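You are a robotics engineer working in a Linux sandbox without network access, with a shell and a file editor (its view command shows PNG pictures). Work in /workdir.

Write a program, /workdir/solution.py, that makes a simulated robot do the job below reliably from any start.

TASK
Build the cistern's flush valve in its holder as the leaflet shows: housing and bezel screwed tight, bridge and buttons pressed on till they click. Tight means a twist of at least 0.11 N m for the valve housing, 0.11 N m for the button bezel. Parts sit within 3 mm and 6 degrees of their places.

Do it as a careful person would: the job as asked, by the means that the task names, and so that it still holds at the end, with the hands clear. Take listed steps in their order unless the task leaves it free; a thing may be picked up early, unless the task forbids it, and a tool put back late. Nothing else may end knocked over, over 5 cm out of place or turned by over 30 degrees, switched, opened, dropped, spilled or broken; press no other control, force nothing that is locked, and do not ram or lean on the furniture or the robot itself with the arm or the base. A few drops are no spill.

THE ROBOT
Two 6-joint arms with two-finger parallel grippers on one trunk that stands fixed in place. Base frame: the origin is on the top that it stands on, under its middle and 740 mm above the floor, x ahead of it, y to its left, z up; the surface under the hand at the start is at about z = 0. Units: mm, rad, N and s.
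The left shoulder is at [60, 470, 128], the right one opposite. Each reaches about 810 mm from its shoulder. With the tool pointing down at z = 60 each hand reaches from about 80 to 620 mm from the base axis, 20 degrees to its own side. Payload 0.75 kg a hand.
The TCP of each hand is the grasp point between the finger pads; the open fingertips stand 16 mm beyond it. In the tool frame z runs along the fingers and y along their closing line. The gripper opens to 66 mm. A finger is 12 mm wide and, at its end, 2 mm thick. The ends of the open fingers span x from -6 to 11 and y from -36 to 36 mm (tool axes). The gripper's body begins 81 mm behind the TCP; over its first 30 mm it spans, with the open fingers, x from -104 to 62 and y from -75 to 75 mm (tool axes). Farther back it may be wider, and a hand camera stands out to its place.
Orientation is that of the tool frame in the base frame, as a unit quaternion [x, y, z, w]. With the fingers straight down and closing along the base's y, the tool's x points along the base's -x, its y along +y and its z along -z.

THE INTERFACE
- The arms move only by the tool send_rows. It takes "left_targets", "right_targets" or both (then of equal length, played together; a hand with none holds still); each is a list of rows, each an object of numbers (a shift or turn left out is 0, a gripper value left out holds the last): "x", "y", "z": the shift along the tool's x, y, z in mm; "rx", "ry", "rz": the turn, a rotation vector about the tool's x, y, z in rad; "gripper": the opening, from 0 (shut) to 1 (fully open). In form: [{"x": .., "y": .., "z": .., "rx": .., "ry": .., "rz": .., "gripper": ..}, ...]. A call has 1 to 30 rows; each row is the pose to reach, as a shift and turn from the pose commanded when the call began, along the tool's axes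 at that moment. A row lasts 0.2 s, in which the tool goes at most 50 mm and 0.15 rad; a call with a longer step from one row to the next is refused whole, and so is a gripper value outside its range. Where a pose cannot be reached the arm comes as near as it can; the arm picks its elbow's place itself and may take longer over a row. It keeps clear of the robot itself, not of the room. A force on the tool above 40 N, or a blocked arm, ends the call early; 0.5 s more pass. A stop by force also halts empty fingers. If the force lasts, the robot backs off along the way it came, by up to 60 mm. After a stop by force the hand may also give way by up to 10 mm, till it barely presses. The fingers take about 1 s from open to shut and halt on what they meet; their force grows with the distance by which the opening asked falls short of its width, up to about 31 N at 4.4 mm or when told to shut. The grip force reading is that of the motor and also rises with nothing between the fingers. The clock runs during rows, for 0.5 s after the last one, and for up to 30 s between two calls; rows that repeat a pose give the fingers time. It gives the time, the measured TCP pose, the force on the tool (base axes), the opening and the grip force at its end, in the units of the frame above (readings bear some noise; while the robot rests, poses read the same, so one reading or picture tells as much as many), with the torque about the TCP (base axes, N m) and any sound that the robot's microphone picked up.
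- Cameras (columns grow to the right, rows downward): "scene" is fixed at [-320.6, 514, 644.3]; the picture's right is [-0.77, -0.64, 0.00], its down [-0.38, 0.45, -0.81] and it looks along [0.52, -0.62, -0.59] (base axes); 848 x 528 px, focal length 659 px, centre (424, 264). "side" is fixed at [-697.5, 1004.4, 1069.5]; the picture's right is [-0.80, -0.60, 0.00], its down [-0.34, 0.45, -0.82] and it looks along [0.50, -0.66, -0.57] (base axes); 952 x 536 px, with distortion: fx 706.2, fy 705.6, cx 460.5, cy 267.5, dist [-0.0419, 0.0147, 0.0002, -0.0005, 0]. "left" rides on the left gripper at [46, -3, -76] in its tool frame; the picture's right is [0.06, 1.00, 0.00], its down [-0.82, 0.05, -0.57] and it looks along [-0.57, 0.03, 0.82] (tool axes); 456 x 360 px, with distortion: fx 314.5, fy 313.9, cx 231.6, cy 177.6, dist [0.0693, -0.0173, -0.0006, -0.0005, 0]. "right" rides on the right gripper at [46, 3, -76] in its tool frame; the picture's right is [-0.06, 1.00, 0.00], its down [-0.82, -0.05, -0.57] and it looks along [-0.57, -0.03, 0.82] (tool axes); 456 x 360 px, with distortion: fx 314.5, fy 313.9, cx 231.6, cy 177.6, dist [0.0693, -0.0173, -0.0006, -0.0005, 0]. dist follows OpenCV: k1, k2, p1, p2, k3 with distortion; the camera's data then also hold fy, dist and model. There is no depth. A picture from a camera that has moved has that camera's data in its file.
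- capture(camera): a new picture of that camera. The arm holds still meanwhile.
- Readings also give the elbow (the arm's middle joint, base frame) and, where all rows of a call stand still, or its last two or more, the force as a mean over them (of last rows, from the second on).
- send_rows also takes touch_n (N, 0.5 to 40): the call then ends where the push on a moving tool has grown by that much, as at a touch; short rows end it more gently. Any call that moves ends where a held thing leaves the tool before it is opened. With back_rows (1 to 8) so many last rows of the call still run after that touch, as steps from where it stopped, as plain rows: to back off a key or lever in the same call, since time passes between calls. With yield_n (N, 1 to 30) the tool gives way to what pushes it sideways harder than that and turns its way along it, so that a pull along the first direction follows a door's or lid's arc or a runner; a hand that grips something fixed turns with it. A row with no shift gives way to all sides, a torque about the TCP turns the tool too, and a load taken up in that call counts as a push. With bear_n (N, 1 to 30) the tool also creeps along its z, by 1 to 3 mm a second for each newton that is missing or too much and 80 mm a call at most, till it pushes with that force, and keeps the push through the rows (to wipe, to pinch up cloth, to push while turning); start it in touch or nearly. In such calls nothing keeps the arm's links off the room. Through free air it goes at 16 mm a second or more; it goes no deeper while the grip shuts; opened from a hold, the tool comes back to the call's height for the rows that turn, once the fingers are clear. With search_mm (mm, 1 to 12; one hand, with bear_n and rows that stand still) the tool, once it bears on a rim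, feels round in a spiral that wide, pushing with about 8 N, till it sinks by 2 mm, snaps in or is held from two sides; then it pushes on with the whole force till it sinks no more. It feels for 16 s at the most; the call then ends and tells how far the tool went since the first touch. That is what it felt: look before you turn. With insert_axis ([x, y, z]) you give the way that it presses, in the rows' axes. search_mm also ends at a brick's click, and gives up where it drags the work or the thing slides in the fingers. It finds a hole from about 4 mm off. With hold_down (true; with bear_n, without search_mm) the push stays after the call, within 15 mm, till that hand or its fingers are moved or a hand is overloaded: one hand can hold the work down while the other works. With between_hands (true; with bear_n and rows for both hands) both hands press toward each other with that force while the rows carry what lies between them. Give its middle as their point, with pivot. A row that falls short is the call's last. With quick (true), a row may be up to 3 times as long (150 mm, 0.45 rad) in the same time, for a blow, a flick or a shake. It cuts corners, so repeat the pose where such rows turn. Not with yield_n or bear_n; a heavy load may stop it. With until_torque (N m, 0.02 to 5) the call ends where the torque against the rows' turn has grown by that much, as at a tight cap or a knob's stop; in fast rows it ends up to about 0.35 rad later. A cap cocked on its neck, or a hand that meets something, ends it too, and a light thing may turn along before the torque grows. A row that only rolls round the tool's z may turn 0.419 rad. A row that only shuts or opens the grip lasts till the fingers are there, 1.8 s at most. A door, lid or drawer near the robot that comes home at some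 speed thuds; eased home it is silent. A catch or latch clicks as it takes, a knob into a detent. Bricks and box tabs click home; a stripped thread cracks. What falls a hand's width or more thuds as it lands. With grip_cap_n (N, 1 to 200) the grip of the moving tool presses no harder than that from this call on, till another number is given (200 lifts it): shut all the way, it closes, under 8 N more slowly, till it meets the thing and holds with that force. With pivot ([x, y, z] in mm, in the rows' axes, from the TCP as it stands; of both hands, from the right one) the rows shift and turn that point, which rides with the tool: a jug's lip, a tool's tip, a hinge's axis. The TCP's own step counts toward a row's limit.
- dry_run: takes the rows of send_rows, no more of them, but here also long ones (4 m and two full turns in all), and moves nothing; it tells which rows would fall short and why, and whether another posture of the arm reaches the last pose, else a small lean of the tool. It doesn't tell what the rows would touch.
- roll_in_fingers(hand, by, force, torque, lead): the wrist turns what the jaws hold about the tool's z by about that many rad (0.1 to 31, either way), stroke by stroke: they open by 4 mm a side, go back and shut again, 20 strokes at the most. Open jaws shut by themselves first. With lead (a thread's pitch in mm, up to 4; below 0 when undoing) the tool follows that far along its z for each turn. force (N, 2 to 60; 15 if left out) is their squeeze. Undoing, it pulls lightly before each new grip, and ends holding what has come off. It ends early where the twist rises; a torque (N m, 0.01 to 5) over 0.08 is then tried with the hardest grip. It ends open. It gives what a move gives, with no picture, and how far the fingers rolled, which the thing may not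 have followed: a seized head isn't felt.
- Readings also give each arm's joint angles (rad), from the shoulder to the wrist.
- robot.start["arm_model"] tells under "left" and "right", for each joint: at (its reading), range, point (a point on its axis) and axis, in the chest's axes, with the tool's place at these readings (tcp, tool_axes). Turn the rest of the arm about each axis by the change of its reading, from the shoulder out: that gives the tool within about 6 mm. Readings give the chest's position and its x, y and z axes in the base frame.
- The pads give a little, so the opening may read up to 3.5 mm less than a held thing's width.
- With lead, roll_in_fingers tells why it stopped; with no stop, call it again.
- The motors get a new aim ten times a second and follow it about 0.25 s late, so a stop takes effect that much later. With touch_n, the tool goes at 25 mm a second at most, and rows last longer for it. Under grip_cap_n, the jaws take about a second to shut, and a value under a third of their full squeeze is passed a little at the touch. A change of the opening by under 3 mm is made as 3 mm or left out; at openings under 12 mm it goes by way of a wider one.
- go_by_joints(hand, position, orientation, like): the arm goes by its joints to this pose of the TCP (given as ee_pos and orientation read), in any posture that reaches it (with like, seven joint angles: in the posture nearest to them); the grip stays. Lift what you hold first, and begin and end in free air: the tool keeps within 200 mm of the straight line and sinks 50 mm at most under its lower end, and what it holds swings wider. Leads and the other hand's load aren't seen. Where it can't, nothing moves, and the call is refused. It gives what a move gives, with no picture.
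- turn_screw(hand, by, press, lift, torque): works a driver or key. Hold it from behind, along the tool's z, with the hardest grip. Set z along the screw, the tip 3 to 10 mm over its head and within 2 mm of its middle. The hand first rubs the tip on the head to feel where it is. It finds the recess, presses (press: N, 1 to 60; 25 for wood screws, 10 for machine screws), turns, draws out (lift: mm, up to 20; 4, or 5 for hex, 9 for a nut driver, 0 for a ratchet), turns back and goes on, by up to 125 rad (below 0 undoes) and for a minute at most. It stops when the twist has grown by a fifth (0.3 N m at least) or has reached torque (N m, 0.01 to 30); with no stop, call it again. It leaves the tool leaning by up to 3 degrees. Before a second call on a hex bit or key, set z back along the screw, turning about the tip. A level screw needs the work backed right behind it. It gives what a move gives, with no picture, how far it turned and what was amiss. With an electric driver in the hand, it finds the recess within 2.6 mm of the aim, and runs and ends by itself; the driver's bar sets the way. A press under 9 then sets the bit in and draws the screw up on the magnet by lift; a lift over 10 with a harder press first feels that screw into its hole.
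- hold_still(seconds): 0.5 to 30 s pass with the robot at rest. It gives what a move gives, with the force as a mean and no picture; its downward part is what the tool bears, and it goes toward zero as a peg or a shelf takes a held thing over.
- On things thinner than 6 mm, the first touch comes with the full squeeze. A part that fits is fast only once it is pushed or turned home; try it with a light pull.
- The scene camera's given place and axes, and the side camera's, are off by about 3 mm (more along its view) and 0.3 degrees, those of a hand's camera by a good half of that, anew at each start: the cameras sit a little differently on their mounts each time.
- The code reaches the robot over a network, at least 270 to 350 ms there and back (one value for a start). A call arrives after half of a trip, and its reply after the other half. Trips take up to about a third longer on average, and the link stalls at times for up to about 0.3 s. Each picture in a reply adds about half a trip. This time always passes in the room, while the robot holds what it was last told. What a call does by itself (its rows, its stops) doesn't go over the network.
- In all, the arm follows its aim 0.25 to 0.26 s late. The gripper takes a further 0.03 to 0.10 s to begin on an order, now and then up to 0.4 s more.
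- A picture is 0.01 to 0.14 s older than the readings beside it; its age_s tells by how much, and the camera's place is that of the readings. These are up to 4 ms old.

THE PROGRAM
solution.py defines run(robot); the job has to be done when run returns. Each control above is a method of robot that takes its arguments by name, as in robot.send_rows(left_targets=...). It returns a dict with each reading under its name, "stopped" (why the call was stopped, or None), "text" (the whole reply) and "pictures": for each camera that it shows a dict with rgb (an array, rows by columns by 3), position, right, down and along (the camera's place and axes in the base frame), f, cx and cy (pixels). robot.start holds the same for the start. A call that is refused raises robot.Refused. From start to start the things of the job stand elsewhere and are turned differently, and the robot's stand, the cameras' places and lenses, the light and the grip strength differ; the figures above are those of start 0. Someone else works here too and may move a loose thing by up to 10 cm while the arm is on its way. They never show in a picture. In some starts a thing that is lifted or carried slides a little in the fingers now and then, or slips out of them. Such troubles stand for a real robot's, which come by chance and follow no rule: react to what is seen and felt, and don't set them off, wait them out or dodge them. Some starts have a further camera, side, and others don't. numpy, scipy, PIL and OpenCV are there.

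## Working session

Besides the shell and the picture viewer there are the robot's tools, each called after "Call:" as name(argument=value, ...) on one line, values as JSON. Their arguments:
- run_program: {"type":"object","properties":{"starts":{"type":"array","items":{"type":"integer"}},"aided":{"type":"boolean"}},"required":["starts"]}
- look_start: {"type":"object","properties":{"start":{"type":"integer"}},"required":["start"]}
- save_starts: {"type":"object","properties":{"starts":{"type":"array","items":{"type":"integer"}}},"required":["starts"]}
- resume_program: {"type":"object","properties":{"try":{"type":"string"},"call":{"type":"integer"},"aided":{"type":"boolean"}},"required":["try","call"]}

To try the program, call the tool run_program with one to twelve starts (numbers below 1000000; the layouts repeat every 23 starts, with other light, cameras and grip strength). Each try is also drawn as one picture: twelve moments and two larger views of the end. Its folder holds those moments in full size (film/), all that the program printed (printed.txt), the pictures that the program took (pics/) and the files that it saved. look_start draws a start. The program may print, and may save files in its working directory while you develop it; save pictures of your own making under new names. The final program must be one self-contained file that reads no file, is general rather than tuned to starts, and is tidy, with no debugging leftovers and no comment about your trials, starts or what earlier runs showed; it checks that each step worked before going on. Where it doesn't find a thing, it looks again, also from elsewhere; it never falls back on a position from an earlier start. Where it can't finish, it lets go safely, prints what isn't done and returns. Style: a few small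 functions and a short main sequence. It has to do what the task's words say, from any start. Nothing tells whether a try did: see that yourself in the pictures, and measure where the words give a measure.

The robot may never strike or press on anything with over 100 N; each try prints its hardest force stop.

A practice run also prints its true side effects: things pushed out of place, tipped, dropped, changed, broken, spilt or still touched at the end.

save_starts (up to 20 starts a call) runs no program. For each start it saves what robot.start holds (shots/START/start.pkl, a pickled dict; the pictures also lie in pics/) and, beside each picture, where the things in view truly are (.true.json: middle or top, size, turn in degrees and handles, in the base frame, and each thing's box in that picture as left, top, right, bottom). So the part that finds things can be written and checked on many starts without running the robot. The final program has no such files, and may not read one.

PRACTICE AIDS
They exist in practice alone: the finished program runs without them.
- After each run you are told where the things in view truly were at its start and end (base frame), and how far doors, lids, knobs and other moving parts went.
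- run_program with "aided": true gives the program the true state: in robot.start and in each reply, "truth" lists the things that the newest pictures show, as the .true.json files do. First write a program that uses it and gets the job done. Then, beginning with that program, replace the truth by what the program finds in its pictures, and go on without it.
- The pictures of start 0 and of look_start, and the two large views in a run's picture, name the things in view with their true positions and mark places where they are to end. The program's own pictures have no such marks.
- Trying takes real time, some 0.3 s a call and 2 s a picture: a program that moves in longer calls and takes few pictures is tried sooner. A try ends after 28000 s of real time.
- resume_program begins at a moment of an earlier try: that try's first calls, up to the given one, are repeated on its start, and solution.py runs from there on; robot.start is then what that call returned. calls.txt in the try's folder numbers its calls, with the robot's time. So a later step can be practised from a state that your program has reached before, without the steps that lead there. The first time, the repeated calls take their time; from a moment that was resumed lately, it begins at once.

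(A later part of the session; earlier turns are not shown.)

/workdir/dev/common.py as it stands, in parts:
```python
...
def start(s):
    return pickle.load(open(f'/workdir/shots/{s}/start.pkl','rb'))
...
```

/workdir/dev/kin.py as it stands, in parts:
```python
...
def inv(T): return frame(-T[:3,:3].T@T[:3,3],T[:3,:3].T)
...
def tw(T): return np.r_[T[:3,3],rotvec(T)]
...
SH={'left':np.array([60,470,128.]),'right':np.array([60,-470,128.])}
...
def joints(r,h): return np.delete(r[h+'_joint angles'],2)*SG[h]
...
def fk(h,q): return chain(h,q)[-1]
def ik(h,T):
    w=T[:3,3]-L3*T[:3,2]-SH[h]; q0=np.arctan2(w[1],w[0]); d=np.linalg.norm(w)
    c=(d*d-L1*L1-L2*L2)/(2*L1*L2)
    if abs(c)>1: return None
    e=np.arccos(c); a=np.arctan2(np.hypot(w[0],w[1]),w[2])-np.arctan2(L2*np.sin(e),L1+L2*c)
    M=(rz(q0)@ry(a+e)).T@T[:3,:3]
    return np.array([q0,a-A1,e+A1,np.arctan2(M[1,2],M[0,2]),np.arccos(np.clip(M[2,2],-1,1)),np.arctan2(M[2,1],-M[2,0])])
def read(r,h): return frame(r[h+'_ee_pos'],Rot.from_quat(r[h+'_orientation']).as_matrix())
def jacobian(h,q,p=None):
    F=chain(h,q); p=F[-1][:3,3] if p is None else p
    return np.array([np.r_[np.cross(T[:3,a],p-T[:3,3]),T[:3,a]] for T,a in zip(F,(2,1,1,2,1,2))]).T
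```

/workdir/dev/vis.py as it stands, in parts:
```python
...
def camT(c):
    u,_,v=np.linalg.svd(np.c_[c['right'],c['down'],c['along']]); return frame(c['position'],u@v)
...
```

```bash
cd /workdir && cat dev/xlib.py dev/vis.py dev/models.py && cat dev/par.json
```

```text
import pickle, time, numpy as np
from kin import *
np.set_printoptions(precision=2,suppress=True,linewidth=170)
def hand_points(w=66):
    P=[]
    for z in np.linspace(16,-81,9):
        t=(16-z)/97
        for s in (-1,1):
            for y in (w/2,w/2+3+min(39,52*t)):
                for x in (-6-16*t,11+14*t): P.append((x,s*y,z))
    for z in (-81,-111,-140):
        for x in np.linspace(-35,35,4):
            for y in np.linspace(-75,75,9): P.append((x,y,z))
        for x in (-104,-85,-65,-50,48,62):
            for y in (-28,0,28): P.append((x,y,z))
    for z in (-170,-200,-225):
        for x in (-30,30):
            for y in (-30,30): P.append((x,y,z))
    return np.array(P)
HP=hand_points()
def seg(P,a,b):
    a,b=np.array(a,float),np.array(b,float); t=np.clip((P-a)@(b-a)/((b-a)@(b-a)),0,1)
    return np.linalg.norm(P-a-t[:,None]*(b-a),axis=1)
def clearance(h,T,things):
    P=app(T,HP); d=[P[:,2].min(), seg(P,(0,0,60),(-158,0,569)).min()-35]
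    cyl=[(0,0,52,110),(60,470,95,170),(60,-470,95,170)]
    for t in things:
        c=np.array(t['centre']); s=t['size']
        if t['name']=='leaflet':
            L=(P-c*[1,1,0])@rz(np.radians(t['yaw']))
            d.append(np.max([np.abs(L[:,0])-212,(L[:,2]*0.57-(L[:,1]+97)*0.82),L[:,2]-268],0).min())
        elif t['name']=='valve outlet':
            e=rz(np.radians(t['yaw']))[:,0]; o=c-5.6*e
            cyl+=[(o[0],o[1],70,62),(o[0],o[1],6,85),(*(o-52*e)[:2],7,160)]
        else: cyl.append((c[0],c[1],max(s[:2])/2,t['foot_top_z'][1]))
    for x,y,r,z in cyl: d.append(np.maximum(np.hypot(P[:,0]-x,P[:,1]-y)-r,P[:,2]-z).min())
    return min(d)
CAM={'left':frame([46,-3,-76],np.array([[0.0603,-0.8168,-0.5738],[0.9982,0.0492,0.0348],[0,-0.5748,0.8183]])),
     'right':frame([46,3,-76],np.array([[-0.0603,-0.8168,-0.5738],[0.9982,-0.0492,-0.0348],[0,-0.5748,0.8183]]))}
class X:
    def __init__(s,robot):
        s.robot=robot; s.r=robot.start; s.things=robot.start.get('truth',[]); s.log=[]
        s.cmd={h:read(s.r,h) for h in SH}
    def ok(s,h,T,m=10):
        q=ik(h,T)
        return q is not None and (q>LO+0.05).all() and (q<HI-0.05).all() and q[2]>0.4 and q[2]<2.6 and q[4]>0.3 and abs(q[3])<1.9 and clearance(h,T,s.things)>m
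    def rows(s,h,Ts,grip=None,**kw):
        for i in range(0,len(Ts),30):
            rows=[dict(zip(('x','y','z','rx','ry','rz'),map(float,tw(inv(s.cmd[h])@T)))) for T in Ts[i:i+30]]
            if grip is not None:
                for r in rows: r['gripper']=grip
            s.r=s.robot.send_rows(**{h+'_targets':rows},**kw); s.cmd[h]=Ts[i:i+30][-1]
        e=tw(inv(s.cmd[h])@read(s.r,h))
        if np.abs(e[:3]).max()>12 or s.r['stopped']:
            print('OFF',e,s.r['stopped'],[l for l in s.r['text'].split('\n') if 'short' in l]); s.cmd[h]=read(s.r,h)
        return s.r
    def jpath(s,h,A,B):
        qa,qb=ik(h,A),ik(h,B)
        if qa is None: qa=joints(s.r,h)
        n=1
        while True:
            Ts=[A]+[fk(h,qa+(qb-qa)*(i+1)/n) for i in range(n)]
            d=np.array([tw(inv(a)@b) for a,b in zip(Ts,Ts[1:])])
            if np.linalg.norm(d[:,:3],axis=1).max()<35 and np.linalg.norm(d[:,3:],axis=1).max()<0.14: return Ts[1:]
            n+=1
    def go(s,h,B,grip=None):
        A=s.cmd[h]; rng=np.random.default_rng(0)
        for k in range(60):
            via=[]
            if k:
                for T in (A,B):
                    v=T.copy(); v[2,3]+=rng.uniform(0,180); v[:2,3]+=(SH[h][:2]-T[:2,3])*rng.uniform(-0.1,0.3)+rng.normal(0,k,2); via.append(v)
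                if not all(s.ok(h,v) for v in via): continue
            W=[A]+via+[B]; Ts=sum([s.jpath(h,a,b) for a,b in zip(W,W[1:])],[])
            if all(clearance(h,T,s.things)>10 for T in Ts):
                s.rows(h,Ts,grip); return True
        print('no path'); return False
    def shot(s,h,tag=''):
        r=s.robot.capture(camera=h)
        s.log.append(dict(h=h,tag=tag,pic=r['pictures'][h],r={k:v for k,v in s.r.items() if k not in('pictures','truth')},cmd=dict(s.cmd),truth=r.get('truth')))
    def save(s): pickle.dump(dict(things=s.things,log=s.log),open('data.pkl','wb'))
    def view(s,h,P,yaw,tilt,dist,row=110,col=230,lean=0):
        R=toolR(yaw,tilt)@rx(lean); v=np.array([(col-231.6)/314,(row-177.6)/314,1]); v*=dist/np.linalg.norm(v)
        return frame(np.array(P)-R@app(CAM[h],v),R)
    def park(s,h):
        sg=np.sign(SH[h][1]); return s.go(h,frame([300,sg*450,260],toolR(-sg*0.3,0)))
import numpy as np, cv2
from kin import *
BIG=999.
def ring(r,z0,z1,bore=0,x=0,y=0,bevel=0,xs=(-BIG,BIG),ys=BIG):
    return [x,y,r,bore,z0,z1,bevel,xs[0],xs[1],ys]
def box(hx,hy,z0,z1,x=0,y=0): return ring(np.hypot(hx,hy)*1.02,z0,z1,0,x,y,0,(-hx,hx),hy)
NAMES='x y r bore z0 z1 bevel x0 x1 ys'.split()
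def project(c,P):
    z=np.maximum(P[...,2],1); x,y=P[...,0]/z,P[...,1]/z
    k1,k2,p1,p2,_=c.get('dist',[0]*5); r=np.minimum(x*x+y*y,1.5); s=1+k1*r+k2*r*r
    return np.stack([c['cx']+c['f']*(x*s+2*p1*x*y+p2*(r+2*x*x)),c['cy']+c.get('fy',c['f'])*(y*s+p1*(r+2*y*y)+2*p2*x*y)],-1)+PIX
PIX=np.array([-0.5,-0.5])
def rim(S,a,r):
    """outline points of solids S (n,10) at angles a with radius r"""
    return np.stack([S[:,0]+np.clip(r*np.cos(a),S[:,7],S[:,8]),S[:,1]+np.clip(r*np.sin(a),-S[:,9],S[:,9])],-1)
def points(M,K):
    """K rows: solid, angle, inner, height fraction, bevel in r, bevel in z"""
    S=M[K[:,0].astype(int)]
    r=np.where(K[:,2]>0,S[:,3],S[:,2]-K[:,4]*S[:,6])
    return np.c_[rim(S,K[:,1],r),S[:,4]+(S[:,5]-S[:,4])*K[:,3]-K[:,5]*S[:,6]]
def edges(M,eye,step):
    Ks=[];Ts=[]
    for i,s in enumerate(M):
        for inner,r in ((0,s[2]),(1,s[3])):
            if r<=0: continue
            n=max(12,int(2*np.pi*r/step)); a=(np.arange(n)+.5)*2*np.pi/n; S=np.tile(s,(n,1))
            p=rim(S,a,r); t=rim(S,a+.01,r)-rim(S,a-.01,r); t/=np.linalg.norm(t,axis=1)[:,None]+1e-9
            face=(eye[0]-p[:,0])*t[:,1]-(eye[1]-p[:,1])*t[:,0]
            for top in ((1,) if s[5]-s[4]<1.2 else (0,1)):
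                up=eye[2]-s[5]; low=(face+up>0)*top
                keep=(np.abs(t).sum(1)>.5)&((face*up<0)|(s[6]<.7)|(top==0)|(inner==1))
                Ks.append(np.c_[np.full(n,i),a,np.full(n,inner),np.full(n,top),top-(low if up>0 else 1-low)*top,(low if up>0 else 1-low)*top][keep]); Ts.append(np.c_[t,0*a][keep]*(1-2*inner))
        m=int((s[5]-s[4]-s[6])/step)
        if m:
            a=np.arange(240)*np.pi/120; p=rim(np.tile(s,(240,1)),a,s[2])-eye[:2]; c=p.mean(0)
            b=np.arctan2(c[0]*p[:,1]-c[1]*p[:,0],p@c)
            if np.ptp(b)<3:
                for j in (b.argmin(),b.argmax()):
                    f=(np.arange(m)+.5)/m
                    Ks.append(np.c_[np.full(m,i),np.full(m,a[j]),0*f,f,0*f,f]); Ts.append(np.tile([0,0,1.],(m,1)))
    return np.vstack(Ks),np.vstack(Ts)
def hidden(M,P,eye,shrink=0.3):
    d=(eye-P)[:,None]+1e-9; o=P[:,None]-np.c_[M[:,:2],0*M[:,0]]
    lo=np.c_[M[:,7],-M[:,9],M[:,4]]+shrink; hi=np.c_[M[:,8],M[:,9],M[:,5]-M[:,6]*(shrink>0)]-shrink
    a,b=(lo-o)/d,(hi-o)/d
    t0,t1=np.maximum(np.minimum(a,b).max(2),0),np.minimum(np.maximum(a,b).min(2),1)
    A=(d[...,:2]**2).sum(2); B=(d[...,:2]*o[...,:2]).sum(2); C=(o[...,:2]**2).sum(2)
    q=np.sqrt(np.maximum(B*B-A*(C-(M[:,2]-shrink)**2),0))
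    t0,t1=np.maximum(t0,(-B-q)/A),np.minimum(t1,(q-B)/A)
    far=np.maximum((A*t0+2*B)*t0,(A*t1+2*B)*t1)+C
    return ((t1>t0)&(far>((M[:,3]+shrink)*(M[:,3]>0))**2)&(hi[:,2]>lo[:,2])).any(1)
def prep(rgb):
    return cv2.GaussianBlur(np.log(rgb.astype(np.float32)+20),(0,0),0.6)
def sample(im,uv):
    uv=uv.astype(np.float32); return cv2.remap(im,uv[...,0],uv[...,1],cv2.INTER_LINEAR,borderMode=cv2.BORDER_REPLICATE)
MIX=np.array([[.33,.33,.33],[1,-1,0],[.5,.5,-1]],np.float32)
def strength(im,uv,n,R):
    s=np.arange(-R-.5,R+.6,.5); t=n[:,::-1]*[1,-1]
    v=sum(sample(im,uv[:,None]+s[None,:,None]*n[:,None]+k*t[:,None]) for k in (-1.2,0,1.2))/3
    return s[1:-1],np.linalg.norm((v[:,2:]-v[:,:-2])@MIX.T,axis=2)
def visible(c,mask,M,T,others=(),px=4):
    """T: model in the camera frame"""
    eye=inv(T)[:3,3]
    K,t=edges(M,eye,px*np.linalg.norm(eye-[0,0,M[:,5].mean()])/c['f']); P=points(M,K); Q=app(T,P); uv=project(c,Q)
    h,w=mask.shape; ok=(Q[:,2]>20)&(uv>2).all(1)&(uv<[w-3,h-3]).all(1)&(np.abs(Q[:,:2]).max(1)<Q[:,2])
    ok[ok]=mask[uv[ok,1].astype(int),uv[ok,0].astype(int)]
    ok[ok]=~hidden(M,P[ok]+[0,0,.01],eye)
    for M2,T2 in others: ok[ok]=~hidden(M2,app(inv(T2),Q[ok]),inv(T2)[:3,3],-1)
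    return K[ok],P[ok],t[ok]
def normals(c,T,P,t):
    uv=project(c,app(T,P)); d=project(c,app(T,P+.1*t))-uv
    return uv,d[:,::-1]*[1,-1]/(np.linalg.norm(d,axis=1)[:,None]+1e-9)
def jac(c,T,P,uv,n):
    return np.stack([((project(c,app(T@untw(e),P))-uv)*n).sum(1)/e.sum() for e in np.diag([.01]*3+[1e-4]*3)],1)
def match(im,uv,n,sig):
    s,g=strength(im,uv,n,np.ceil(2.5*sig+1))
    a,b,d=g[:,:-2],g[:,1:-1],g[:,2:]
    off=s[1:-1]+.25*(a-d)/np.minimum(a-2*b+d,-1e-6)*((b>a)&(b>=d))
    w=((b>a)&(b>=d))*b*b/(b*b+.05**2)*np.sqrt(b/(b.max(1,keepdims=True)+1e-6))*np.exp(-.5*(off/sig)**2)
    tot=w.sum(1)
    return (w*off).sum(1)/(tot+1e-9),tot/(tot+.25),w.max(1)
def fit(c,im,mask,M,T,T0,info,sigs=(4,3,2,1.5,1,.8,.7,.7),others=()):
    for i,sig in enumerate(sigs):
        if i%3==0: K,P,t=visible(c,mask,M,T,others)
        if len(P)<8: return T,0,info*0,None
        uv,n=normals(c,T,P,t); e,w,sc=match(im,uv,n,sig); J=jac(c,T,P,uv,n)
        W=w/sig**2/4; H=(J*W[:,None]).T@J
        T=T@untw(np.linalg.solve(H+info,J.T@(W*e)-info@tw(inv(T0)@T)))
    return T,sc.mean(),H,(K,uv+n*e[:,None],n,w)
def orient_maps(im,mask,blur=1.2):
    v=im@MIX.T; gx,gy=cv2.Sobel(v,-1,1,0)/8,cv2.Sobel(v,-1,0,1)/8; out=[]
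    for a in np.arange(8)*np.pi/8:
        g=np.linalg.norm(gx*np.cos(a)+gy*np.sin(a),axis=2); o=np.linalg.norm(gy*np.cos(a)-gx*np.sin(a),axis=2)
        g=np.maximum(g-1.5*o,0); out.append(cv2.GaussianBlur((g/(g+.03)*mask).astype(np.float32),(0,0),blur))
    return np.array(out)
def shift_search(maps,uv,n,R):
    k=np.round(np.arctan2(n[:,1],n[:,0])*8/np.pi).astype(int)%8; m=np.pad(maps,((0,0),(R,R),(R,R))); acc=0
    for j,(u,v) in zip(k,np.round(uv).astype(int)): acc=acc+m[j,v:v+2*R+1,u:u+2*R+1]
    v,u=np.unravel_index(acc.argmax(),acc.shape)
    return np.array([u-R,v-R]),acc.max()/len(k)
def camT(c):
    u,_,v=np.linalg.svd(np.c_[c['right'],c['down'],c['along']]); return frame(c['position'],u@v)
def draw(c,items,k=2,mask=None):
    im=cv2.resize(c['rgb'][...,::-1],None,fx=k,fy=k,interpolation=cv2.INTER_CUBIC)
    if mask is None: mask=np.ones(c['rgb'].shape[:2],bool)
    for i,(M,T) in enumerate(items):
        K,P,t=visible(c,mask,M,T,[o for j,o in enumerate(items) if j!=i])
        for u,v in (project(c,app(T,P))+.5)*k-.5: cv2.circle(im,(int(u*16),int(v*16)),12,(0,255,0),-1,cv2.LINE_AA,4)
    return im
from vis import *
import json,os
P0=dict(h_w=53,h_z=28,scr=44,scr_r=3.6,g_r=39,f_z0=32,f_r=41,f_z=37,rim_r=33.5,rim_b=29.7,rim_z=48,pin_r=3.5,pin_z=76,so_r=16.3,so_b=13.3,so_z0=32,so_z=55,so_x=54,ro_x=-52,ro_r=6.5,ro_z=76,ro_r2=3.7,ro_top=158,
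 se_r=24.5,se_z=4,se_r2=9,se_z2=18,se_b=4.3,
 pi_r=18,pi_z=4,pi_r2=8,pi_z2=22,pi_r3=22,pi_z3=64,pi_bv=3,pi_r4=8,pi_z4=88,pi_bv2=1.5,
 tu_r=12.5,tu_b=10.5,tu_z=110, fl_r=16,fl_z=36,fl_bv=2,fl_b=5.5,fl_z0=1, co_r=9.5,co_z=14,co_b=5.5,
 pr_r=4.2,pr_z=32,pr_r2=6.5,pr_z2=44, ra_x=76,ra_y=24,ra_z=8,ra_c=0,rs_r=8.5,rs_z=24,rs_b=5.8,ra_s=67,
 ho_r=29,ho_b=26.3,ho_z1=14,ho_z2=38,ho_z=110,ho_r1=28.5,
 br_r=32.5,br_z=12,br_r2=25,br_z2=22,br_r3=21,br_b=18.5,br_z3=34,gu_r=7.5,gu_b=4.8,gu_x=10,gu_x2=-10,gu_z=33,be_r=16.5,be_b=13.5,be_x=54,be_z=10,be_z0=0,sm_r=8.3,sm_b=4.5,sm_x=-52,sm_z=10,sm_z0=0,
 bz_r=25,bz_z=40,bz_r2=28,bz_b=22,bz_z2=44, lb_r=21,lb_x=-3,lb_z=22,lb_dx=10,lb_dr=4.5,sb_r=21,sb_x=-3.3,sb_z=22,sb_dx=-11,sb_dr=2.5)
def models(p):
    class O: pass
    o=O(); o.__dict__=p
    return {k:np.array(v,float) for k,v in dict(
 holder=[box(o.h_w,o.h_w,0,o.h_z)]+[ring(o.scr_r,o.h_z,o.h_z+.5,x=a*o.scr,y=b*o.scr) for a in(-1,1) for b in (-1,1)],
 outlet=[ring(o.g_r,o.h_z,o.f_z0),ring(o.f_r,o.f_z0,o.f_z),ring(o.rim_r,o.f_z,o.rim_z,o.rim_b),ring(o.pin_r,o.f_z,o.pin_z,bevel=2),ring(o.so_r,o.so_z0,o.so_z,o.so_b,x=o.so_x),ring(o.so_r-1,o.so_z0,o.so_z0+3,x=o.so_x),ring(o.ro_r,o.so_z0,o.ro_z,x=o.ro_x,bevel=1),ring(o.ro_r2,o.ro_z,o.ro_top,x=o.ro_x,bevel=2)],
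 seal=[ring(o.se_r,0,o.se_z),ring(o.se_r2,o.se_z,o.se_z2,o.se_b)],
 piston=[ring(o.pi_r,0,o.pi_z),ring(o.pi_r2,o.pi_z,o.pi_z2),ring(o.pi_r3,o.pi_z2,o.pi_z3,bevel=o.pi_bv),ring(o.pi_r4,o.pi_z3,o.pi_z4,bevel=o.pi_bv2)],
 tube=[ring(o.tu_r,0,o.tu_z,o.tu_b)], float=[ring(o.fl_r,o.fl_z0,o.fl_z,o.fl_b,bevel=o.fl_bv)], collar=[ring(o.co_r,0,o.co_z,o.co_b)],
 rod=[ring(o.pr_r,0,o.pr_z),ring(o.pr_r2,o.pr_z,o.pr_z2)],
 rack=[box(o.ra_x,o.ra_y,0,o.ra_z,x=o.ra_c)]+[ring(o.rs_r,o.ra_z,o.rs_z,o.rs_b,x=x) for x in (-45,-5)]+[ring(o.scr_r,o.ra_z,o.ra_z+.5,x=o.ra_c+a*o.ra_s) for a in (-1,1)],
 housing=[ring(o.ho_r1,0,o.ho_z1,o.ho_b),ring(o.ho_r,o.ho_z2,o.ho_z,o.ho_b)],
 bridge=[ring(o.br_r,0,o.br_z),ring(o.br_r2,o.br_z,o.br_z2),ring(o.br_r3,o.br_z2,o.br_z3,o.br_b),ring(o.gu_r,o.br_z2-2,o.gu_z,o.gu_b,x=o.gu_x),ring(o.gu_r,o.br_z2-2,o.gu_z,o.gu_b,x=o.gu_x2),ring(o.be_r,o.be_z0,o.be_z,o.be_b,x=o.be_x),ring(o.sm_r,o.sm_z0,o.sm_z,o.sm_b,x=o.sm_x)],
 bezel=[ring(o.bz_r,0,o.bz_z,o.bz_b),ring(o.bz_r2,o.bz_z,o.bz_z2,o.bz_b,bevel=1.5)],
 large=[ring(o.lb_r,0,o.lb_z,xs=(o.lb_x,BIG)),ring(o.lb_dr,o.lb_z,o.lb_z+.1,x=o.lb_dx)],
 small=[ring(o.sb_r,0,o.sb_z,xs=(-BIG,o.sb_x),ys=np.sqrt(o.sb_r**2-o.sb_x**2)),ring(o.sb_dr,o.sb_z,o.sb_z+.1,x=o.sb_dx)]).items()}
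def short(n): return n.split()[0] if n.endswith('flush button') else n.split()[-1]
OFFS=dict(outlet=5.6,bridge=5,large=9,small=-12)
def world(things):
    W=[]
    for t in things:
        n=short(t['name'])
        if n=='leaflet': continue
        T=frame([*t['centre'][:2],0 if n=='outlet' else t['foot_top_z'][0]],rz(np.radians(t['yaw'])))@frame([-OFFS.get(n,0),0,0])
        W.append([n,T])
        if n=='outlet':
            H=T.copy(); H[:3,3]=np.round(H[:3,3]/10)*10; W.append(['holder',H])
        if n=='tube': W.append(['rack',T@frame([-45,0,-8])])
    return W
PAR=json.load(open('/workdir/dev/par.json')) if os.path.exists('/workdir/dev/par.json') else dict(P0)
{"h_w": 56.00329832905163, "h_z": 27.515164233267164, "scr": 45.97693213089541, "scr_r": 3.3139852969166435, "g_r": 39.503611270044935, "f_z0": 31.863718592950438, "f_r": 41.05042033011852, "f_z": 37.580558930685974, "rim_r": 32.93741759895252, "rim_b": 29.222041213761138, "rim_z": 48.92852138679269, "pin_r": 3.850035718075095, "pin_z": 78.02814428416235, "so_r": 16.054495746851007, "so_b": 12.600291886029568, "so_z0": 31.958783900105942, "so_z": 57.087296693893, "so_x": 53.96355599669557, "ro_x": -52.1304331118844, "ro_r": 6.956806218344485, "ro_z": 78.07169410703749, "ro_r2": 3.478694918827996, "ro_top": 158.72965764550204, "se_r": 24.523801217094725, "se_z": 3.110816153972053, "se_r2": 8.819547261365841, "se_z2": 17.133250706231742, "se_b": 4.053503801599143, "pi_r": 20.01523940650608, "pi_z": 2.7780034148536124, "pi_r2": 9.352532797258105, "pi_z2": 25.19815732636476, "pi_r3": 21.750998802553347, "pi_z3": 63.55910333405235, "pi_bv": 2.7032116695207877, "pi_r4": 7.72089194323157, "pi_z4": 87.34226593201483, "pi_bv2": 0.8863798850479128, "tu_r": 12.254423549392182, "tu_b": 9.809440437695871, "tu_z": 109.56933420682999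, "fl_r": 15.729240941682368, "fl_z": 34.734623350514646, "fl_bv": 0.4760388294894583, "fl_b": 3.6045673464683334, "fl_z0": 1.1853642321616122, "co_r": 9.691555325352107, "co_z": 12.837872734864405, "co_b": 3.6114280257478364, "pr_r": 3.9384350500626333, "pr_z": 32.89541593602733, "pr_r2": 6.459520503969572, "pr_z2": 43.4946909725972, "ra_x": 74.8408211241556, "ra_y": 23.88456451644198, "ra_z": 7.8999959626849, "ra_c": 2.9475658375342744, "rs_r": 8.889572466569597, "rs_z": 23.7320684019237, "rs_b": 5.2967784473305795, "ra_s": 67.91086198104325, "ho_r": 29.1026387777065, "ho_b": 26.272061085889177, "ho_z1": 13.902068366672708, "ho_z2": 39.362371786914935, "ho_z": 109.04478520088445, "ho_r1": 29.208764262668023, "br_r": 32.51911551019039, "br_z": 11.555589704349014, "br_r2": 24.84180743530073, "br_z2": 21.825429491673432, "br_r3": 20.668930900483186, "br_b": 17.823843187465847, "br_z3": 33.4151167743045, "gu_r": 7.599031328212208, "gu_b": 3.963285850576063, "gu_x": 9.944317469356525, "gu_x2": -9.98191820630225, "gu_z": 33.251768654638234, "be_r": 16.37957546584862, "be_b": 13.193474865867138, "be_x": 53.97188890431211, "be_z": 11.599321485178269, "be_z0": 0.7064110019132737, "sm_r": 8.991799123185181, "sm_b": 3.6303698702157057, "sm_x": -51.882375108560616, "sm_z": 11.678855768724118, "sm_z0": 0.16089355433101557, "bz_r": 24.782885570283472, "bz_z": 41.3820135690056, "bz_r2": 27.52524673873318, "bz_b": 21.71674917118233, "bz_z2": 43.59350993886128, "lb_r": 20.769952954166047, "lb_x": -2.6295650338169394, "lb_z": 21.516943196078188, "lb_dx": 9.93438843676529, "lb_dr": 4.411564314765407, "sb_r": 20.718737631446263, "sb_x": -3.4371977967465313, "sb_z": 21.051151761858, "sb_dx": -9.893140714012716, "sb_dr": 2.065390575599716}
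```

View /workdir/start0/pics/000_scene.png

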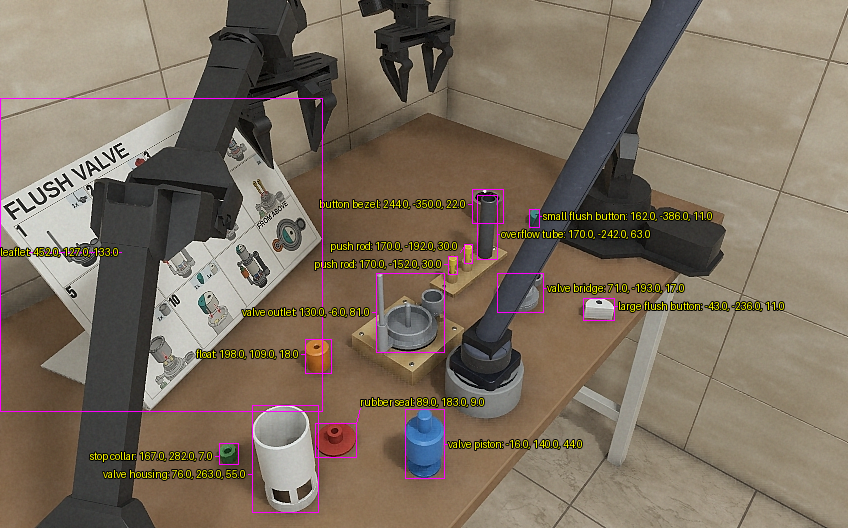

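View /workdir/start0/pics/000_left.png

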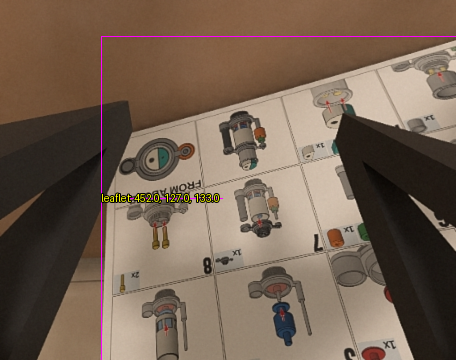

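```bash
cd /workdir && cat dev/ba.py dev/an2.py dev/fing.py solution.py; cat shots/0/pics/000_scene.true.json | head -c 2500
```

```text
from common import *
from models import *
import sys
np.set_printoptions(precision=2,suppress=True,linewidth=170)
masks=pickle.load(open('masks.pkl','rb'))
def collect(c,mask,C,W,Ms,px=4):
    out=[]; items=[(Ms[n],C@T) for n,T in W]
    seen=[i for i,(M,T) in enumerate(items) if T[2,3]>30 and np.abs(T[:2,3]).max()<T[2,3]*.8+80]
    for i in seen:
        M,T=items[i]
        if np.linalg.norm(T[:3,3])>420: continue
        K,P,t=visible(c,mask,M,T,[items[j] for j in seen if j!=i]+[(np.array([ring(50,0,110)]),C)],px)
        if len(P): out.append((i,K,app(W[i][1],P),t@W[i][1][:3,:3].T))
    return out
def fitcam(c,im,mask,C,W,Ms,sigs):
    o=collect(c,mask,C,W,Ms); P=np.vstack([a[2] for a in o]); t=np.vstack([a[3] for a in o])
    for sig in sigs:
        Q=app(C,P); tt=t@C[:3,:3].T; I=np.eye(4)
        uv,n=normals(c,I,Q,tt); e,w,sc=match(im,uv,n,sig); J=jac(c,I,Q,uv,n); Wt=w/sig**2
        C=untw(np.linalg.solve((J*Wt[:,None]).T@J+np.diag([.1]*3+[1000]*3),J.T@(Wt*e)))@C
    return C,sc.mean()
if __name__=='__main__':
  if not os.path.exists('ba.pkl'):
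    S=[]; Ms=models(PAR)
    for run in ('004_start0','004_start3'):
        D=pickle.load(open(f'../runs/{run}/data.pkl','rb')); W=world(D['things'])
        S.append(dict(W=W,W0=[[n,T.copy()] for n,T in W],log=D['log']))
  else: S=pickle.load(open('ba.pkl','rb'))
  keys=list(PAR)
  for sig in sys.argv[1:]:
    Ms=models(PAR)
    if sig=='init':
      for s in S:
        for l in s['log']:
            c=l['pic']; im=prep(c['rgb']); mask=masks[l['h']]; C=inv(camT(c)); maps=orient_maps(im,mask,2.5); best=[]
            o=collect(c,mask,C,s['W'],Ms,6); P=np.vstack([a[2] for a in o]); t=np.vstack([a[3] for a in o])
            for roll in (-.06,-.03,0,.03,.06):
                C1=frame(R=rz(roll))@C; uv,n=normals(c,C1,P,t); d,sc=shift_search(maps,np.clip(uv,0,[455,359]),n,45)
                best.append((sc,frame(R=rot([-d[1]/320,d[0]/320,0]))@C1))
            C=max(best,key=lambda b:b[0])[1]
            C,_=fitcam(c,im,mask,C,s['W'],Ms,(6,6,6,5,4,4,3,3)); l['C'],l['sc']=fitcam(c,im,mask,C,s['W'],Ms,(3,2,2,1.5,1.5,1,1))
        print(np.array([l['sc'] for l in s['log']]))
      continue
    sig=float(sig); dM=[models({**PAR,k:PAR[k]+.01}) for k in keys]
    dep={n:[j for j,d in enumerate(dM) if np.abs(d[n]-Ms[n]).max()>0] for n in Ms}
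    N=len(keys)+3*sum(len(s['W']) for s in S); H=np.zeros((N,N)); g=np.zeros(N); base=len(keys); back=[]; scs=[]
    for s in S:
        for l in s['log']:
            c=l['pic']; im=prep(c['rgb']); C=l['C']; A=[];B=[];E=[]
            for i,K,P,t in collect(c,masks[l['h']],C,s['W'],Ms):
                nm,T=s['W'][i]; uv,n=normals(c,C,P,t); e,w,sc=match(im,uv,n,sig); w=np.sqrt(w)/sig/2; scs.append(sc)
                b=np.zeros((len(P),N))
                for j in dep[nm]: b[:,j]=((project(c,app(C@T,points(dM[j][nm],K)))-uv)*n).sum(1)/.01
                b[:,base+3*i:base+3*i+3]=jac(c,C@T,app(inv(T),P),uv,n)[:,[0,1,5]]
                if nm not in ('holder','outlet','rack','bridge','large','small'): b[:,base+3*i+2]=0
                A.append(jac(c,np.eye(4),app(C,P),uv,n)*w[:,None]); B.append(b*w[:,None]); E.append(e*w)
            A,B,E=np.vstack(A),np.vstack(B),np.hstack(E); Ai=np.linalg.inv(A.T@A+np.diag([.05]*3+[500]*3)); AB=A.T@B
            H+=B.T@B-AB.T@Ai@AB; g+=B.T@E-AB.T@Ai@(A.T@E); back.append((l,Ai,AB,A.T@E))
        for i,((n,T),(_,T0)) in enumerate(zip(s['W'],s['W0'])):
            ix=base+3*i+np.arange(3); w=np.array([100,100,1e5])*(1000 if n in('holder','rack') else .01 if n in OFFS else 1); H[ix,ix]+=w; g[ix]-=w*tw(inv(T0)@T)[[0,1,5]]
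        s['base']=base; base+=3*len(s['W'])
    j=keys.index("ra_z"); H[j,j]+=1e8; g[j]+=1e8*(7.9-PAR["ra_z"])
    d=np.linalg.solve(H+np.eye(N),g)
    for j,k in enumerate(keys): PAR[k]+=d[j]
    for l,Ai,AB,AE in back: l['C']=untw(Ai@(AE-AB@d))@l['C']; l['cov']=Ai
    for s in S:
        for i,w in enumerate(s['W']):
            v=d[s['base']+3*i:][:3]; w[1]=w[1]@untw([v[0],v[1],0,0,0,v[2]])
    print(sig,np.hstack(scs).mean(),np.abs(d).max())
  print({k:round(float(v),2) for k,v in PAR.items()})
  for s in S: print([(n,tw(inv(T0)@T)[[0,1,5]].round(2).tolist()) for (n,T),(_,T0) in zip(s['W'],s['W0'])])
  json.dump(PAR,open('par.json','w')); pickle.dump(S,open('ba.pkl','wb'))
from common import *
from models import *
from scipy.optimize import least_squares
np.set_printoptions(precision=2,suppress=True,linewidth=200)
S=pickle.load(open('ba.pkl','rb'))
def grav(h,q):
    F=chain(h,q); pts=[(F[1][:3,3]*.3+F[2][:3,3]*.7,.8,1),((F[2][:3,3]+F[4][:3,3])/2,.74,2),(F[4][:3,3]*.55+F[5][:3,3]*.45,.7,4),(app(F[5],[-70,0,-120]),.1,5)]
    ax=[2,1,1,2,1,2]
    return np.array([sum(np.cross(p-F[j][:3,3],[0,0,-9.81e-3*m])@F[j][:3,ax[j]] for p,m,k in pts if k>=j) for j in range(6)])
for si,s in enumerate(S):
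  for h in SH:
    L=[l for l in s['log'] if l['h']==h]
    CM=np.mean([inv(read(l['r'],h))@camT(l['pic']) for l in L],0); u,_,v=np.linalg.svd(CM[:3,:3]); CM[:3,:3]=u@v
    qp=None
    for l in L:
        l['q']=ik(h,camT(l['pic'])@inv(CM)); l['g']=grav(h,l['q']); l['dir']=np.sign(l['q']-qp) if qp is not None else 0*l['q']; qp=l['q']
        l['Wh']=np.linalg.cholesky(np.linalg.inv(l['cov']*2+np.diag([.3]*3+[.002]*3)**2)).T
    def res(p,use,raw=False):
        p=p*use; R=[]
        for l in L:
            q=l['q']+np.radians(p[:6]+p[12:18]*l['g']+p[18:24]*l['dir']+p[30:36]*np.tanh(l['g']/.03)+p[36:42]*np.sin(l['q'])+p[42:48]*np.cos(l['q']))
            B=frame(SH[h])@untw(p[24:30]*[1,1,1,.01745,.01745,.01745])@frame(-SH[h])
            E=l['C']@B@fk(h,q)@CM@untw(p[6:12]*[1,1,1,.01745,.01745,.01745])
            R.append(tw(CM@E@inv(CM)) if raw else l['Wh']@tw(E))
        return np.array(R) if raw else np.r_[np.ravel(R),p*.5]
    print('==',si,h,CM[:3,3])
    for name,ix in (('off+cam',[0,1]),('+grav',[0,1,2]),('+dir',[0,1,2,3]),('+base',[0,1,2,3,4]),('+gsign',[0,1,2,3,4,5]),('+ecc',range(8))):
        use=np.repeat([i in ix for i in range(8)],6); idx=np.flatnonzero(use); p=np.zeros(48); r=res(p,use)
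        J=np.array([(res(np.eye(48)[i]*.1,use)-r)*10 for i in idx]).T
        for it in range(6):
            w=1/(1+(r/2)**2) if it else 1+0*r
            p[idx]-=np.linalg.solve((J*w[:,None]).T@J,J.T@(w*r)); r=res(p,use)
        R=res(p,use,True)*[1,1,1,57.3,57.3,57.3]; o=np.array([l['tag']=='valve outlet' for l in L])
        print(name,np.log1p((r/2)**2).sum().round(),R[o].std(0),1.48*np.median(np.abs(R[~o]),0))
        if name=='+gsign': print(p.reshape(8,6)[:6])
from common import *
from vis import *
from xlib import CAM
from scipy.optimize import least_squares
np.set_printoptions(precision=2,suppress=True,linewidth=200)
for h in CAM:
    u,_,v=np.linalg.svd(CAM[h][:3,:3]); CAM[h][:3,:3]=u@v
G=[]
for s in (5,0):
    D=pickle.load(open(f'../runs/005_start{s}/data.pkl','rb'))
    for h in SH: G.append((h,[(l['pic'],l['r'][h+'_width']) for l in D['log'] if l['h']==h and l['tag']=='grip' and l['r'][h+'_width']>5]))
for s in range(1,40):
    S=start(s)
    for h in SH: G.append((h,[(S['pictures'][h],S[h+'_width'])]))
def corners(p): return np.array([[p[0],p[1],-50],p[2:5],p[5:8],[p[8],p[9],-30]])
def pts(p,w):
    V=corners(p)+[0,w/2,0]; P=[];T=[]
    for a,b,f in zip(V,V[1:],(np.linspace(.05,.97,25),np.linspace(.2,.8,7),np.linspace(.08,.85,18))):
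        P.append(a+f[:,None]*(b-a)); T.append(np.tile((b-a)/np.linalg.norm(b-a),(len(f),1)))
    P,T=np.vstack(P),np.vstack(T); return np.r_[P,P*[1,-1,1]],np.r_[T,T*[1,-1,1]]
c=G[0][1][0][0]
def back(u,v,k,val):
    d=CAM['left'][:3,:3]@[(455-u-c['cx'])/c['f'],(359-v-c['cy'])/c['f'],1]; o=CAM['left'][:3,3]; return o+d*(val-o[k])/d[k]
print(back(130,218,1,33),back(335,228,1,-33),back(124,247,1,33.5),back(340,260,1,-33.5),back(57,0,1,34),back(430,0,1,-34),back(84,186,2,-35),back(374,198,2,-35))
c0=start(0)['pictures']['scene']
def ray(c,u,v,z): 
    r=c['along']+c['right']*(u-c['cx'])/c['f']+c['down']*(v-c['cy'])/c['f']; return c['position']+r*(z-c['position'][2])/r[2]
print('table corner',ray(c0,430,114,0)); c1=start(0)['pictures']['side']; print(ray(c1,68,397,0),ray(c1,638,243,0),'wall foot',ray(c1,640,377,-740),ray(c1,900,508,-740))
c1=start(0)['pictures']['right']; print(ray(c1,160,247,0))
import sys; sys.path.insert(0,'/workdir/dev')
from xlib import *
def run(robot):
    sys.stdout=open('log.txt','w',buffering=1)
    x=X(robot); rec=[]; raw=[]
    for h in SH:
        T=x.cmd[h].copy(); T[:3,3]+=[-40,np.sign(SH[h][1])*40,10]
        x.rows(h,x.jpath(h,x.cmd[h],T)); x.park(h)
    B=np.radians([.10,.6,.35,.15,.25,.15])
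    def meas(r,h):
        T=read(r,h); q=joints(r,h); W=np.r_[[1/.12]*3,[1/.001]*3]
        F=fk(h,q); e=np.r_[T[:3,3]-F[:3,3],rotvec(T[:3,:3]@F[:3,:3].T)]*W; J=jacobian(h,q)*W[:,None]
        return q+np.linalg.solve(J.T@J+np.eye(6)/.0006**2,J.T@e)
    for h in SH:
        sg=np.sign(SH[h][1]); x.go(h,frame([150,0,260],toolR(-sg*1.4,0.1)))
        q=meas(x.r,h); qc=ik(h,x.cmd[h]); s=np.clip(qc-q,-B,B); rng=np.random.default_rng(0)
        for trial in range(15):
            var=trial%3
            G=frame([210,0,195]+rng.uniform(-1,1,3)*[20,30,50],toolR(-sg*1.4+rng.uniform(-.3,.3),rng.uniform(0,.2)))
            E=[]
            for it in range(8):
                if it>=5: G[2,3]-=6
                d=ik(h,G)-q; dc=d.copy()
                if var: dc+=(B*np.sign(d)-s)*np.clip(np.abs(d)/np.radians(.12),0,1)**2
                n=int(np.abs(dc).max()/.04)+1
                Ts=[fk(h,qc+dc*(i+1)/n) for i in range(n)]
                if var==2: Ts+=[Ts[-1]@frame(R=rz(.02)),Ts[-1]]
                r=robot.send_rows(**{h+'_targets':[dict(zip(('x','y','z','rx','ry','rz'),map(float,tw(inv(fk(h,qc))@T)))) for T in Ts]})
                q1=meas(r,h); qc=qc+dc; s=np.where(np.abs(q1-q)>np.radians(.15),B*np.sign(q1-q),np.clip(s+dc-(q1-q),-B,B)); q=q1
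                raw.append((h,var,qc,q)); F=fk(h,q); A=rz(q[0])
                E.append(np.r_[(F[:3,3]-G[:3,3])@A,np.degrees(rotvec(F[:3,:3]@G[:3,:3].T))@A])
            rec.append((h,var,np.array(E)))
        x.cmd[h]=fk(h,qc); x.r=r; x.park(h)
    pickle.dump((rec,raw),open('rec.pkl','wb'))
{"time_s": 0.0, "things": [{"name": "rubber seal", "centre": [89.0, 183.0, 9.0], "size": [49.0, 49.0, 18.0], "yaw": -86.0, "tilt": 0, "foot_top_z": [0.0, 18.0], "box": [315, 423, 356, 457]}, {"name": "valve piston", "centre": [-16.0, 140.0, 44.0], "size": [44.0, 44.0, 88.0], "yaw": -103.0, "tilt": 0, "foot_top_z": [0.0, 88.0], "box": [405, 409, 444, 478]}, {"name": "overflow tube", "centre": [170.0, -242.0, 63.0], "size": [25.0, 25.0, 110.0], "yaw": -90.0, "tilt": 0, "foot_top_z": [8.0, 118.0], "box": [477, 195, 497, 259]}, {"name": "float", "centre": [198.0, 109.0, 18.0], "size": [32.0, 32.0, 36.0], "yaw": -89.0, "tilt": 0, "foot_top_z": [0.0, 36.0], "box": [305, 339, 331, 373]}, {"name": "stop collar", "centre": [167.0, 282.0, 7.0], "size": [20.0, 20.0, 14.0], "yaw": -62.0, "tilt": 0, "foot_top_z": [0.0, 14.0], "box": [219, 443, 238, 464]}, {"name": "push rod", "centre": [170.0, -152.0, 30.0], "size": [13.0, 13.0, 44.0], "yaw": -90.0, "tilt": 0, "foot_top_z": [8.0, 52.0], "box": [448, 256, 457, 274]}, {"name": "push rod", "centre": [170.0, -192.0, 30.0], "size": [13.0, 13.0, 44.0], "yaw": -90.0, "tilt": 0, "foot_top_z": [8.0, 52.0], "box": [464, 244, 472, 263]}, {"name": "valve housing", "centre": [76.0, 263.0, 55.0], "size": [58.0, 58.0, 110.0], "yaw": -92.0, "tilt": 0, "foot_top_z": [0.0, 110.0], "box": [252, 405, 318, 512]}, {"name": "valve bridge", "centre": [71.0, -193.0, 17.0], "size": [131.0, 65.0, 34.0], "yaw": -82.0, "tilt": 0, "foot_top_z": [0.0, 34.0], "box": [497, 273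, 543, 312]}, {"name": "button bezel", "centre": [244.0, -350.0, 22.0], "size": [56.0, 56.0, 44.0], "yaw": -86.0, "tilt": 0, "foot_top_z": [0.0, 44.0], "box": [472, 189, 503, 223]}, {"name": "large flush button", "centre": [-43.0, -236.0, 11.0], "size": [24.0, 42.0, 22.0], "yaw": -56.0, "tilt": 0, "foot_top_z": [0.0, 22.0], "box": [583, 298, 614, 320]}, {"name": "small flush button", "centre": [162.0, -386.0, 11.0], "size": [18.0, 41.0, 22.0], "yaw": -129.0, "tilt": 0, "foot_top_z": [0.0, 22.0], "box": [529, 209, 539, 227]}, {"name": "leaflet", "centre": [452.0, 127.0, 133.0], "size": [420.0, 193.0, 265.0], "yaw": -74.0, "tilt": 0, "foot_top_z": [0.0, 265.0], "box": [0, 98, 322, 411]}, {"name": "valve outlet", "centre": [130.0, -6.0, 81.0], "size": [129.0, 82.0, 157.0], "yaw": -90.0, "tilt": 0, "foot_top_z": [2.0, 159.0], "box": [376, 273, 444, 352]}]}
```

```bash
cd /workdir/dev && export OMP_NUM_THREADS=1 && ls ../runs/00[567]* && cat > t1.py <<'E'
from common import *
from kin import *
from vis import camT
np.set_printoptions(precision=3,suppress=True,linewidth=200)
E=[];C={h:[] for h in SH}
for s in range(40):
    S=start(s)
    for h in SH:
        E.append(np.abs(tw(inv(fk(h,joints(S,h)))@read(S,h)))); C[h].append(tw(inv(read(S,h))@camT(S['pictures'][h])))
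print(np.max(E,0)); 
for h in SH: print(np.mean(C[h],0),np.std(C[h],0))
c=S['pictures']['left']; print({k:(v.tolist() if hasattr(v,'tolist') else v) for k,v in c.items() if k!='rgb'})
print(S['arm_model']['left'])
for run in ('004_start0','004_start3','005_start5'):
    D=pickle.load(open(f'../runs/{run}/data.pkl','rb'))
    for h in SH:
        X=[];Y=[]
        for l in D['log']:
            if l['h']!=h: continue
            r=l['r']; q=joints(r,h); qc=ik(h,l['cmd'][h]); J=jacobian(h,q)
            X.append(qc-q); Y.append(-J.T@np.r_[np.array(r[h+'_ft_force'])/1000,r[h+'_moment']])
        X,Y=np.array(X),np.array(Y)
        print(run,h,len(X),'K',np.array([np.polyfit(X[:,j],Y[:,j],1)[0] for j in range(6)]),'corr',np.array([np.corrcoef(X[:,j],Y[:,j])[0,1] for j in range(6)]))
        print('   tau pct',np.percentile(Y,10,axis=0),np.percentile(Y,90,axis=0),' lag deg',np.degrees(np.percentile(X,10,axis=0)),np.degrees(np.percentile(X,90,axis=0)))
E
python3 t1.py
```

```text
../runs/005_start0:
calls.txt
data.pkl
film
film.png
pics
printed.txt
rec.pkl
solution.py

../runs/005_start5:
calls.txt
data.pkl
film
film.png
pics
printed.txt
rec.pkl
solution.py

../runs/006_start0:
calls.txt
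film
film.png
log.txt
pics
printed.txt
rec.pkl
solution.py

../runs/007_start0:
calls.txt
film
film.png
log.txt
pics
printed.txt
rec.pkl
solution.py

../runs/007_start11:
calls.txt
film
film.png
log.txt
pics
printed.txt
rec.pkl
solution.py
[0.715 0.661 0.876 0.003 0.004 0.003]
[ 47.388  -3.008 -75.927  -0.49   -0.461   1.459] [0.22  0.182 0.139 0.001 0.001 0.001]
[ 45.518   2.845 -75.657  -0.469  -0.498   1.575] [0.189 0.192 0.143 0.001 0.001 0.001]
{'position': [300.8, 55.6, 316.5], 'right': [-0.0559, 0.9983, 0.0158], 'down': [0.823, 0.0372, 0.5667], 'along': [0.5652, 0.0447, -0.8237], 'f': 314.5, 'cx': 231.6, 'cy': 177.6, 'fy': 313.9, 'dist': [0.0693, -0.0173, -0.0006, -0.0005, 0.0], 'model': 'radial', 'age_s': 0.015}
{'at': [0.95976, 0.62186, 0.0, 0.60039, 0.00035, 1.93819, 0.95487], 'range': [[-3.05433, 3.05433], [-1.81514, 1.22173], [0.0, 0.0], [0.03491, 3.10669], [-3.05433, 3.05433], [-1.8326, 2.19911], [-3.05433, 3.05433]], 'point': [[60.0, 470.0, -48.0], [60.0, 470.0, 0.0], [60.0, 470.0, 0.0], [188.0, 287.2, 209.2], [295.9, 133.3, 277.5], [349.8, 56.3, 311.7], [348.6, 57.9, 206.9]], 'axis': [[0.0, 0.0, -1.0], [0.8191, 0.5737, 0.0], [0.0, 0.0, 0.0], [0.8191, 0.5737, 0.0], [-0.5392, 0.7698, -0.3416], [0.8191, 0.5736, -0.0004], [0.0111, -0.0152, 0.9998]], 'slides': [False, False, False, False, False, False, False], 'tcp': [347.6, 59.3, 112.0], 'tool_axes': [[-0.9999, 0.0042, 0.0103], [0.0044, 0.9999, 0.0151], [-0.0103, 0.0152, -0.9998]]}
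004_start0 left 61 K [ -25.036    4.203  220.272    3.217 -103.161   -1.352] corr [-0.16   0.063  0.789  0.132 -0.454 -0.21 ]
   tau pct [-0.555 -1.406 -3.875 -0.374 -2.782 -0.05 ] [0.732 0.962 3.924 0.196 2.937 0.055]  lag deg [-0.121 -1.469 -0.734 -0.711 -0.628 -0.382] [0.489 0.827 0.941 0.693 0.827 0.68 ]
004_start0 right 76 K [ 11.395  -8.122 186.944   4.304 -84.135   1.736] corr [ 0.069 -0.164  0.797  0.153 -0.38   0.218]
   tau pct [-0.576 -1.107 -3.326 -0.265 -2.129 -0.053] [0.511 0.648 3.285 0.246 2.441 0.072]  lag deg [-0.381 -1.005 -0.643  0.032 -0.509 -0.663] [0.171 1.45  0.874 1.184 0.677 0.224]
004_start3 left 76 K [ -5.007  -6.298 133.427   1.13  -71.983  -0.314] corr [-0.126 -0.142  0.674  0.041 -0.402 -0.097]
   tau pct [-0.558 -1.474 -3.866 -0.432 -2.507 -0.044] [0.745 0.602 3.546 0.199 2.253 0.063]  lag deg [-0.992 -1.247 -1.592 -0.577 -0.464 -0.676] [0.244 1.885 0.52  0.647 0.833 0.638]
004_start3 right 61 K [ 19.995   0.733 165.304   7.922 -99.927   0.93 ] corr [ 0.12   0.009  0.619  0.28  -0.334  0.194]
   tau pct [-0.637 -1.676 -4.325 -0.299 -3.152 -0.054] [0.707 1.027 3.887 0.35  2.821 0.063]  lag deg [-0.229 -0.99  -0.867 -0.864 -0.513 -0.195] [0.421 0.907 0.67  0.543 0.536 0.953]
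005_start5 left 10 K [ -0.112 241.812 122.715  -1.253 -11.311   6.927] corr [-0.001  0.959  0.285 -0.179 -0.083  0.83 ]
   tau pct [-0.834 -0.67   1.003  0.066  0.265 -0.104] [-0.136  2.013  2.202  0.207  1.107  0.102]  lag deg [-0.095  0.232 -0.257 -0.782 -0.414 -0.771] [ 0.16   0.792 -0.027  0.45  -0.001  0.648]
005_start5 right 7 K [ -58.551 -107.486  435.675   -7.488   76.95     3.693] corr [-0.484 -0.437  0.462 -0.479  0.336  0.471]
   tau pct [-0.495 -0.454  0.134 -0.311  0.255 -0.008] [ 0.571  0.354  3.179 -0.033  1.485  0.104]  lag deg [ 0.299  1.057 -0.428 -1.916 -0.46   1.1  ] [ 0.814  1.148 -0.245 -0.793 -0.013  2.062]
```

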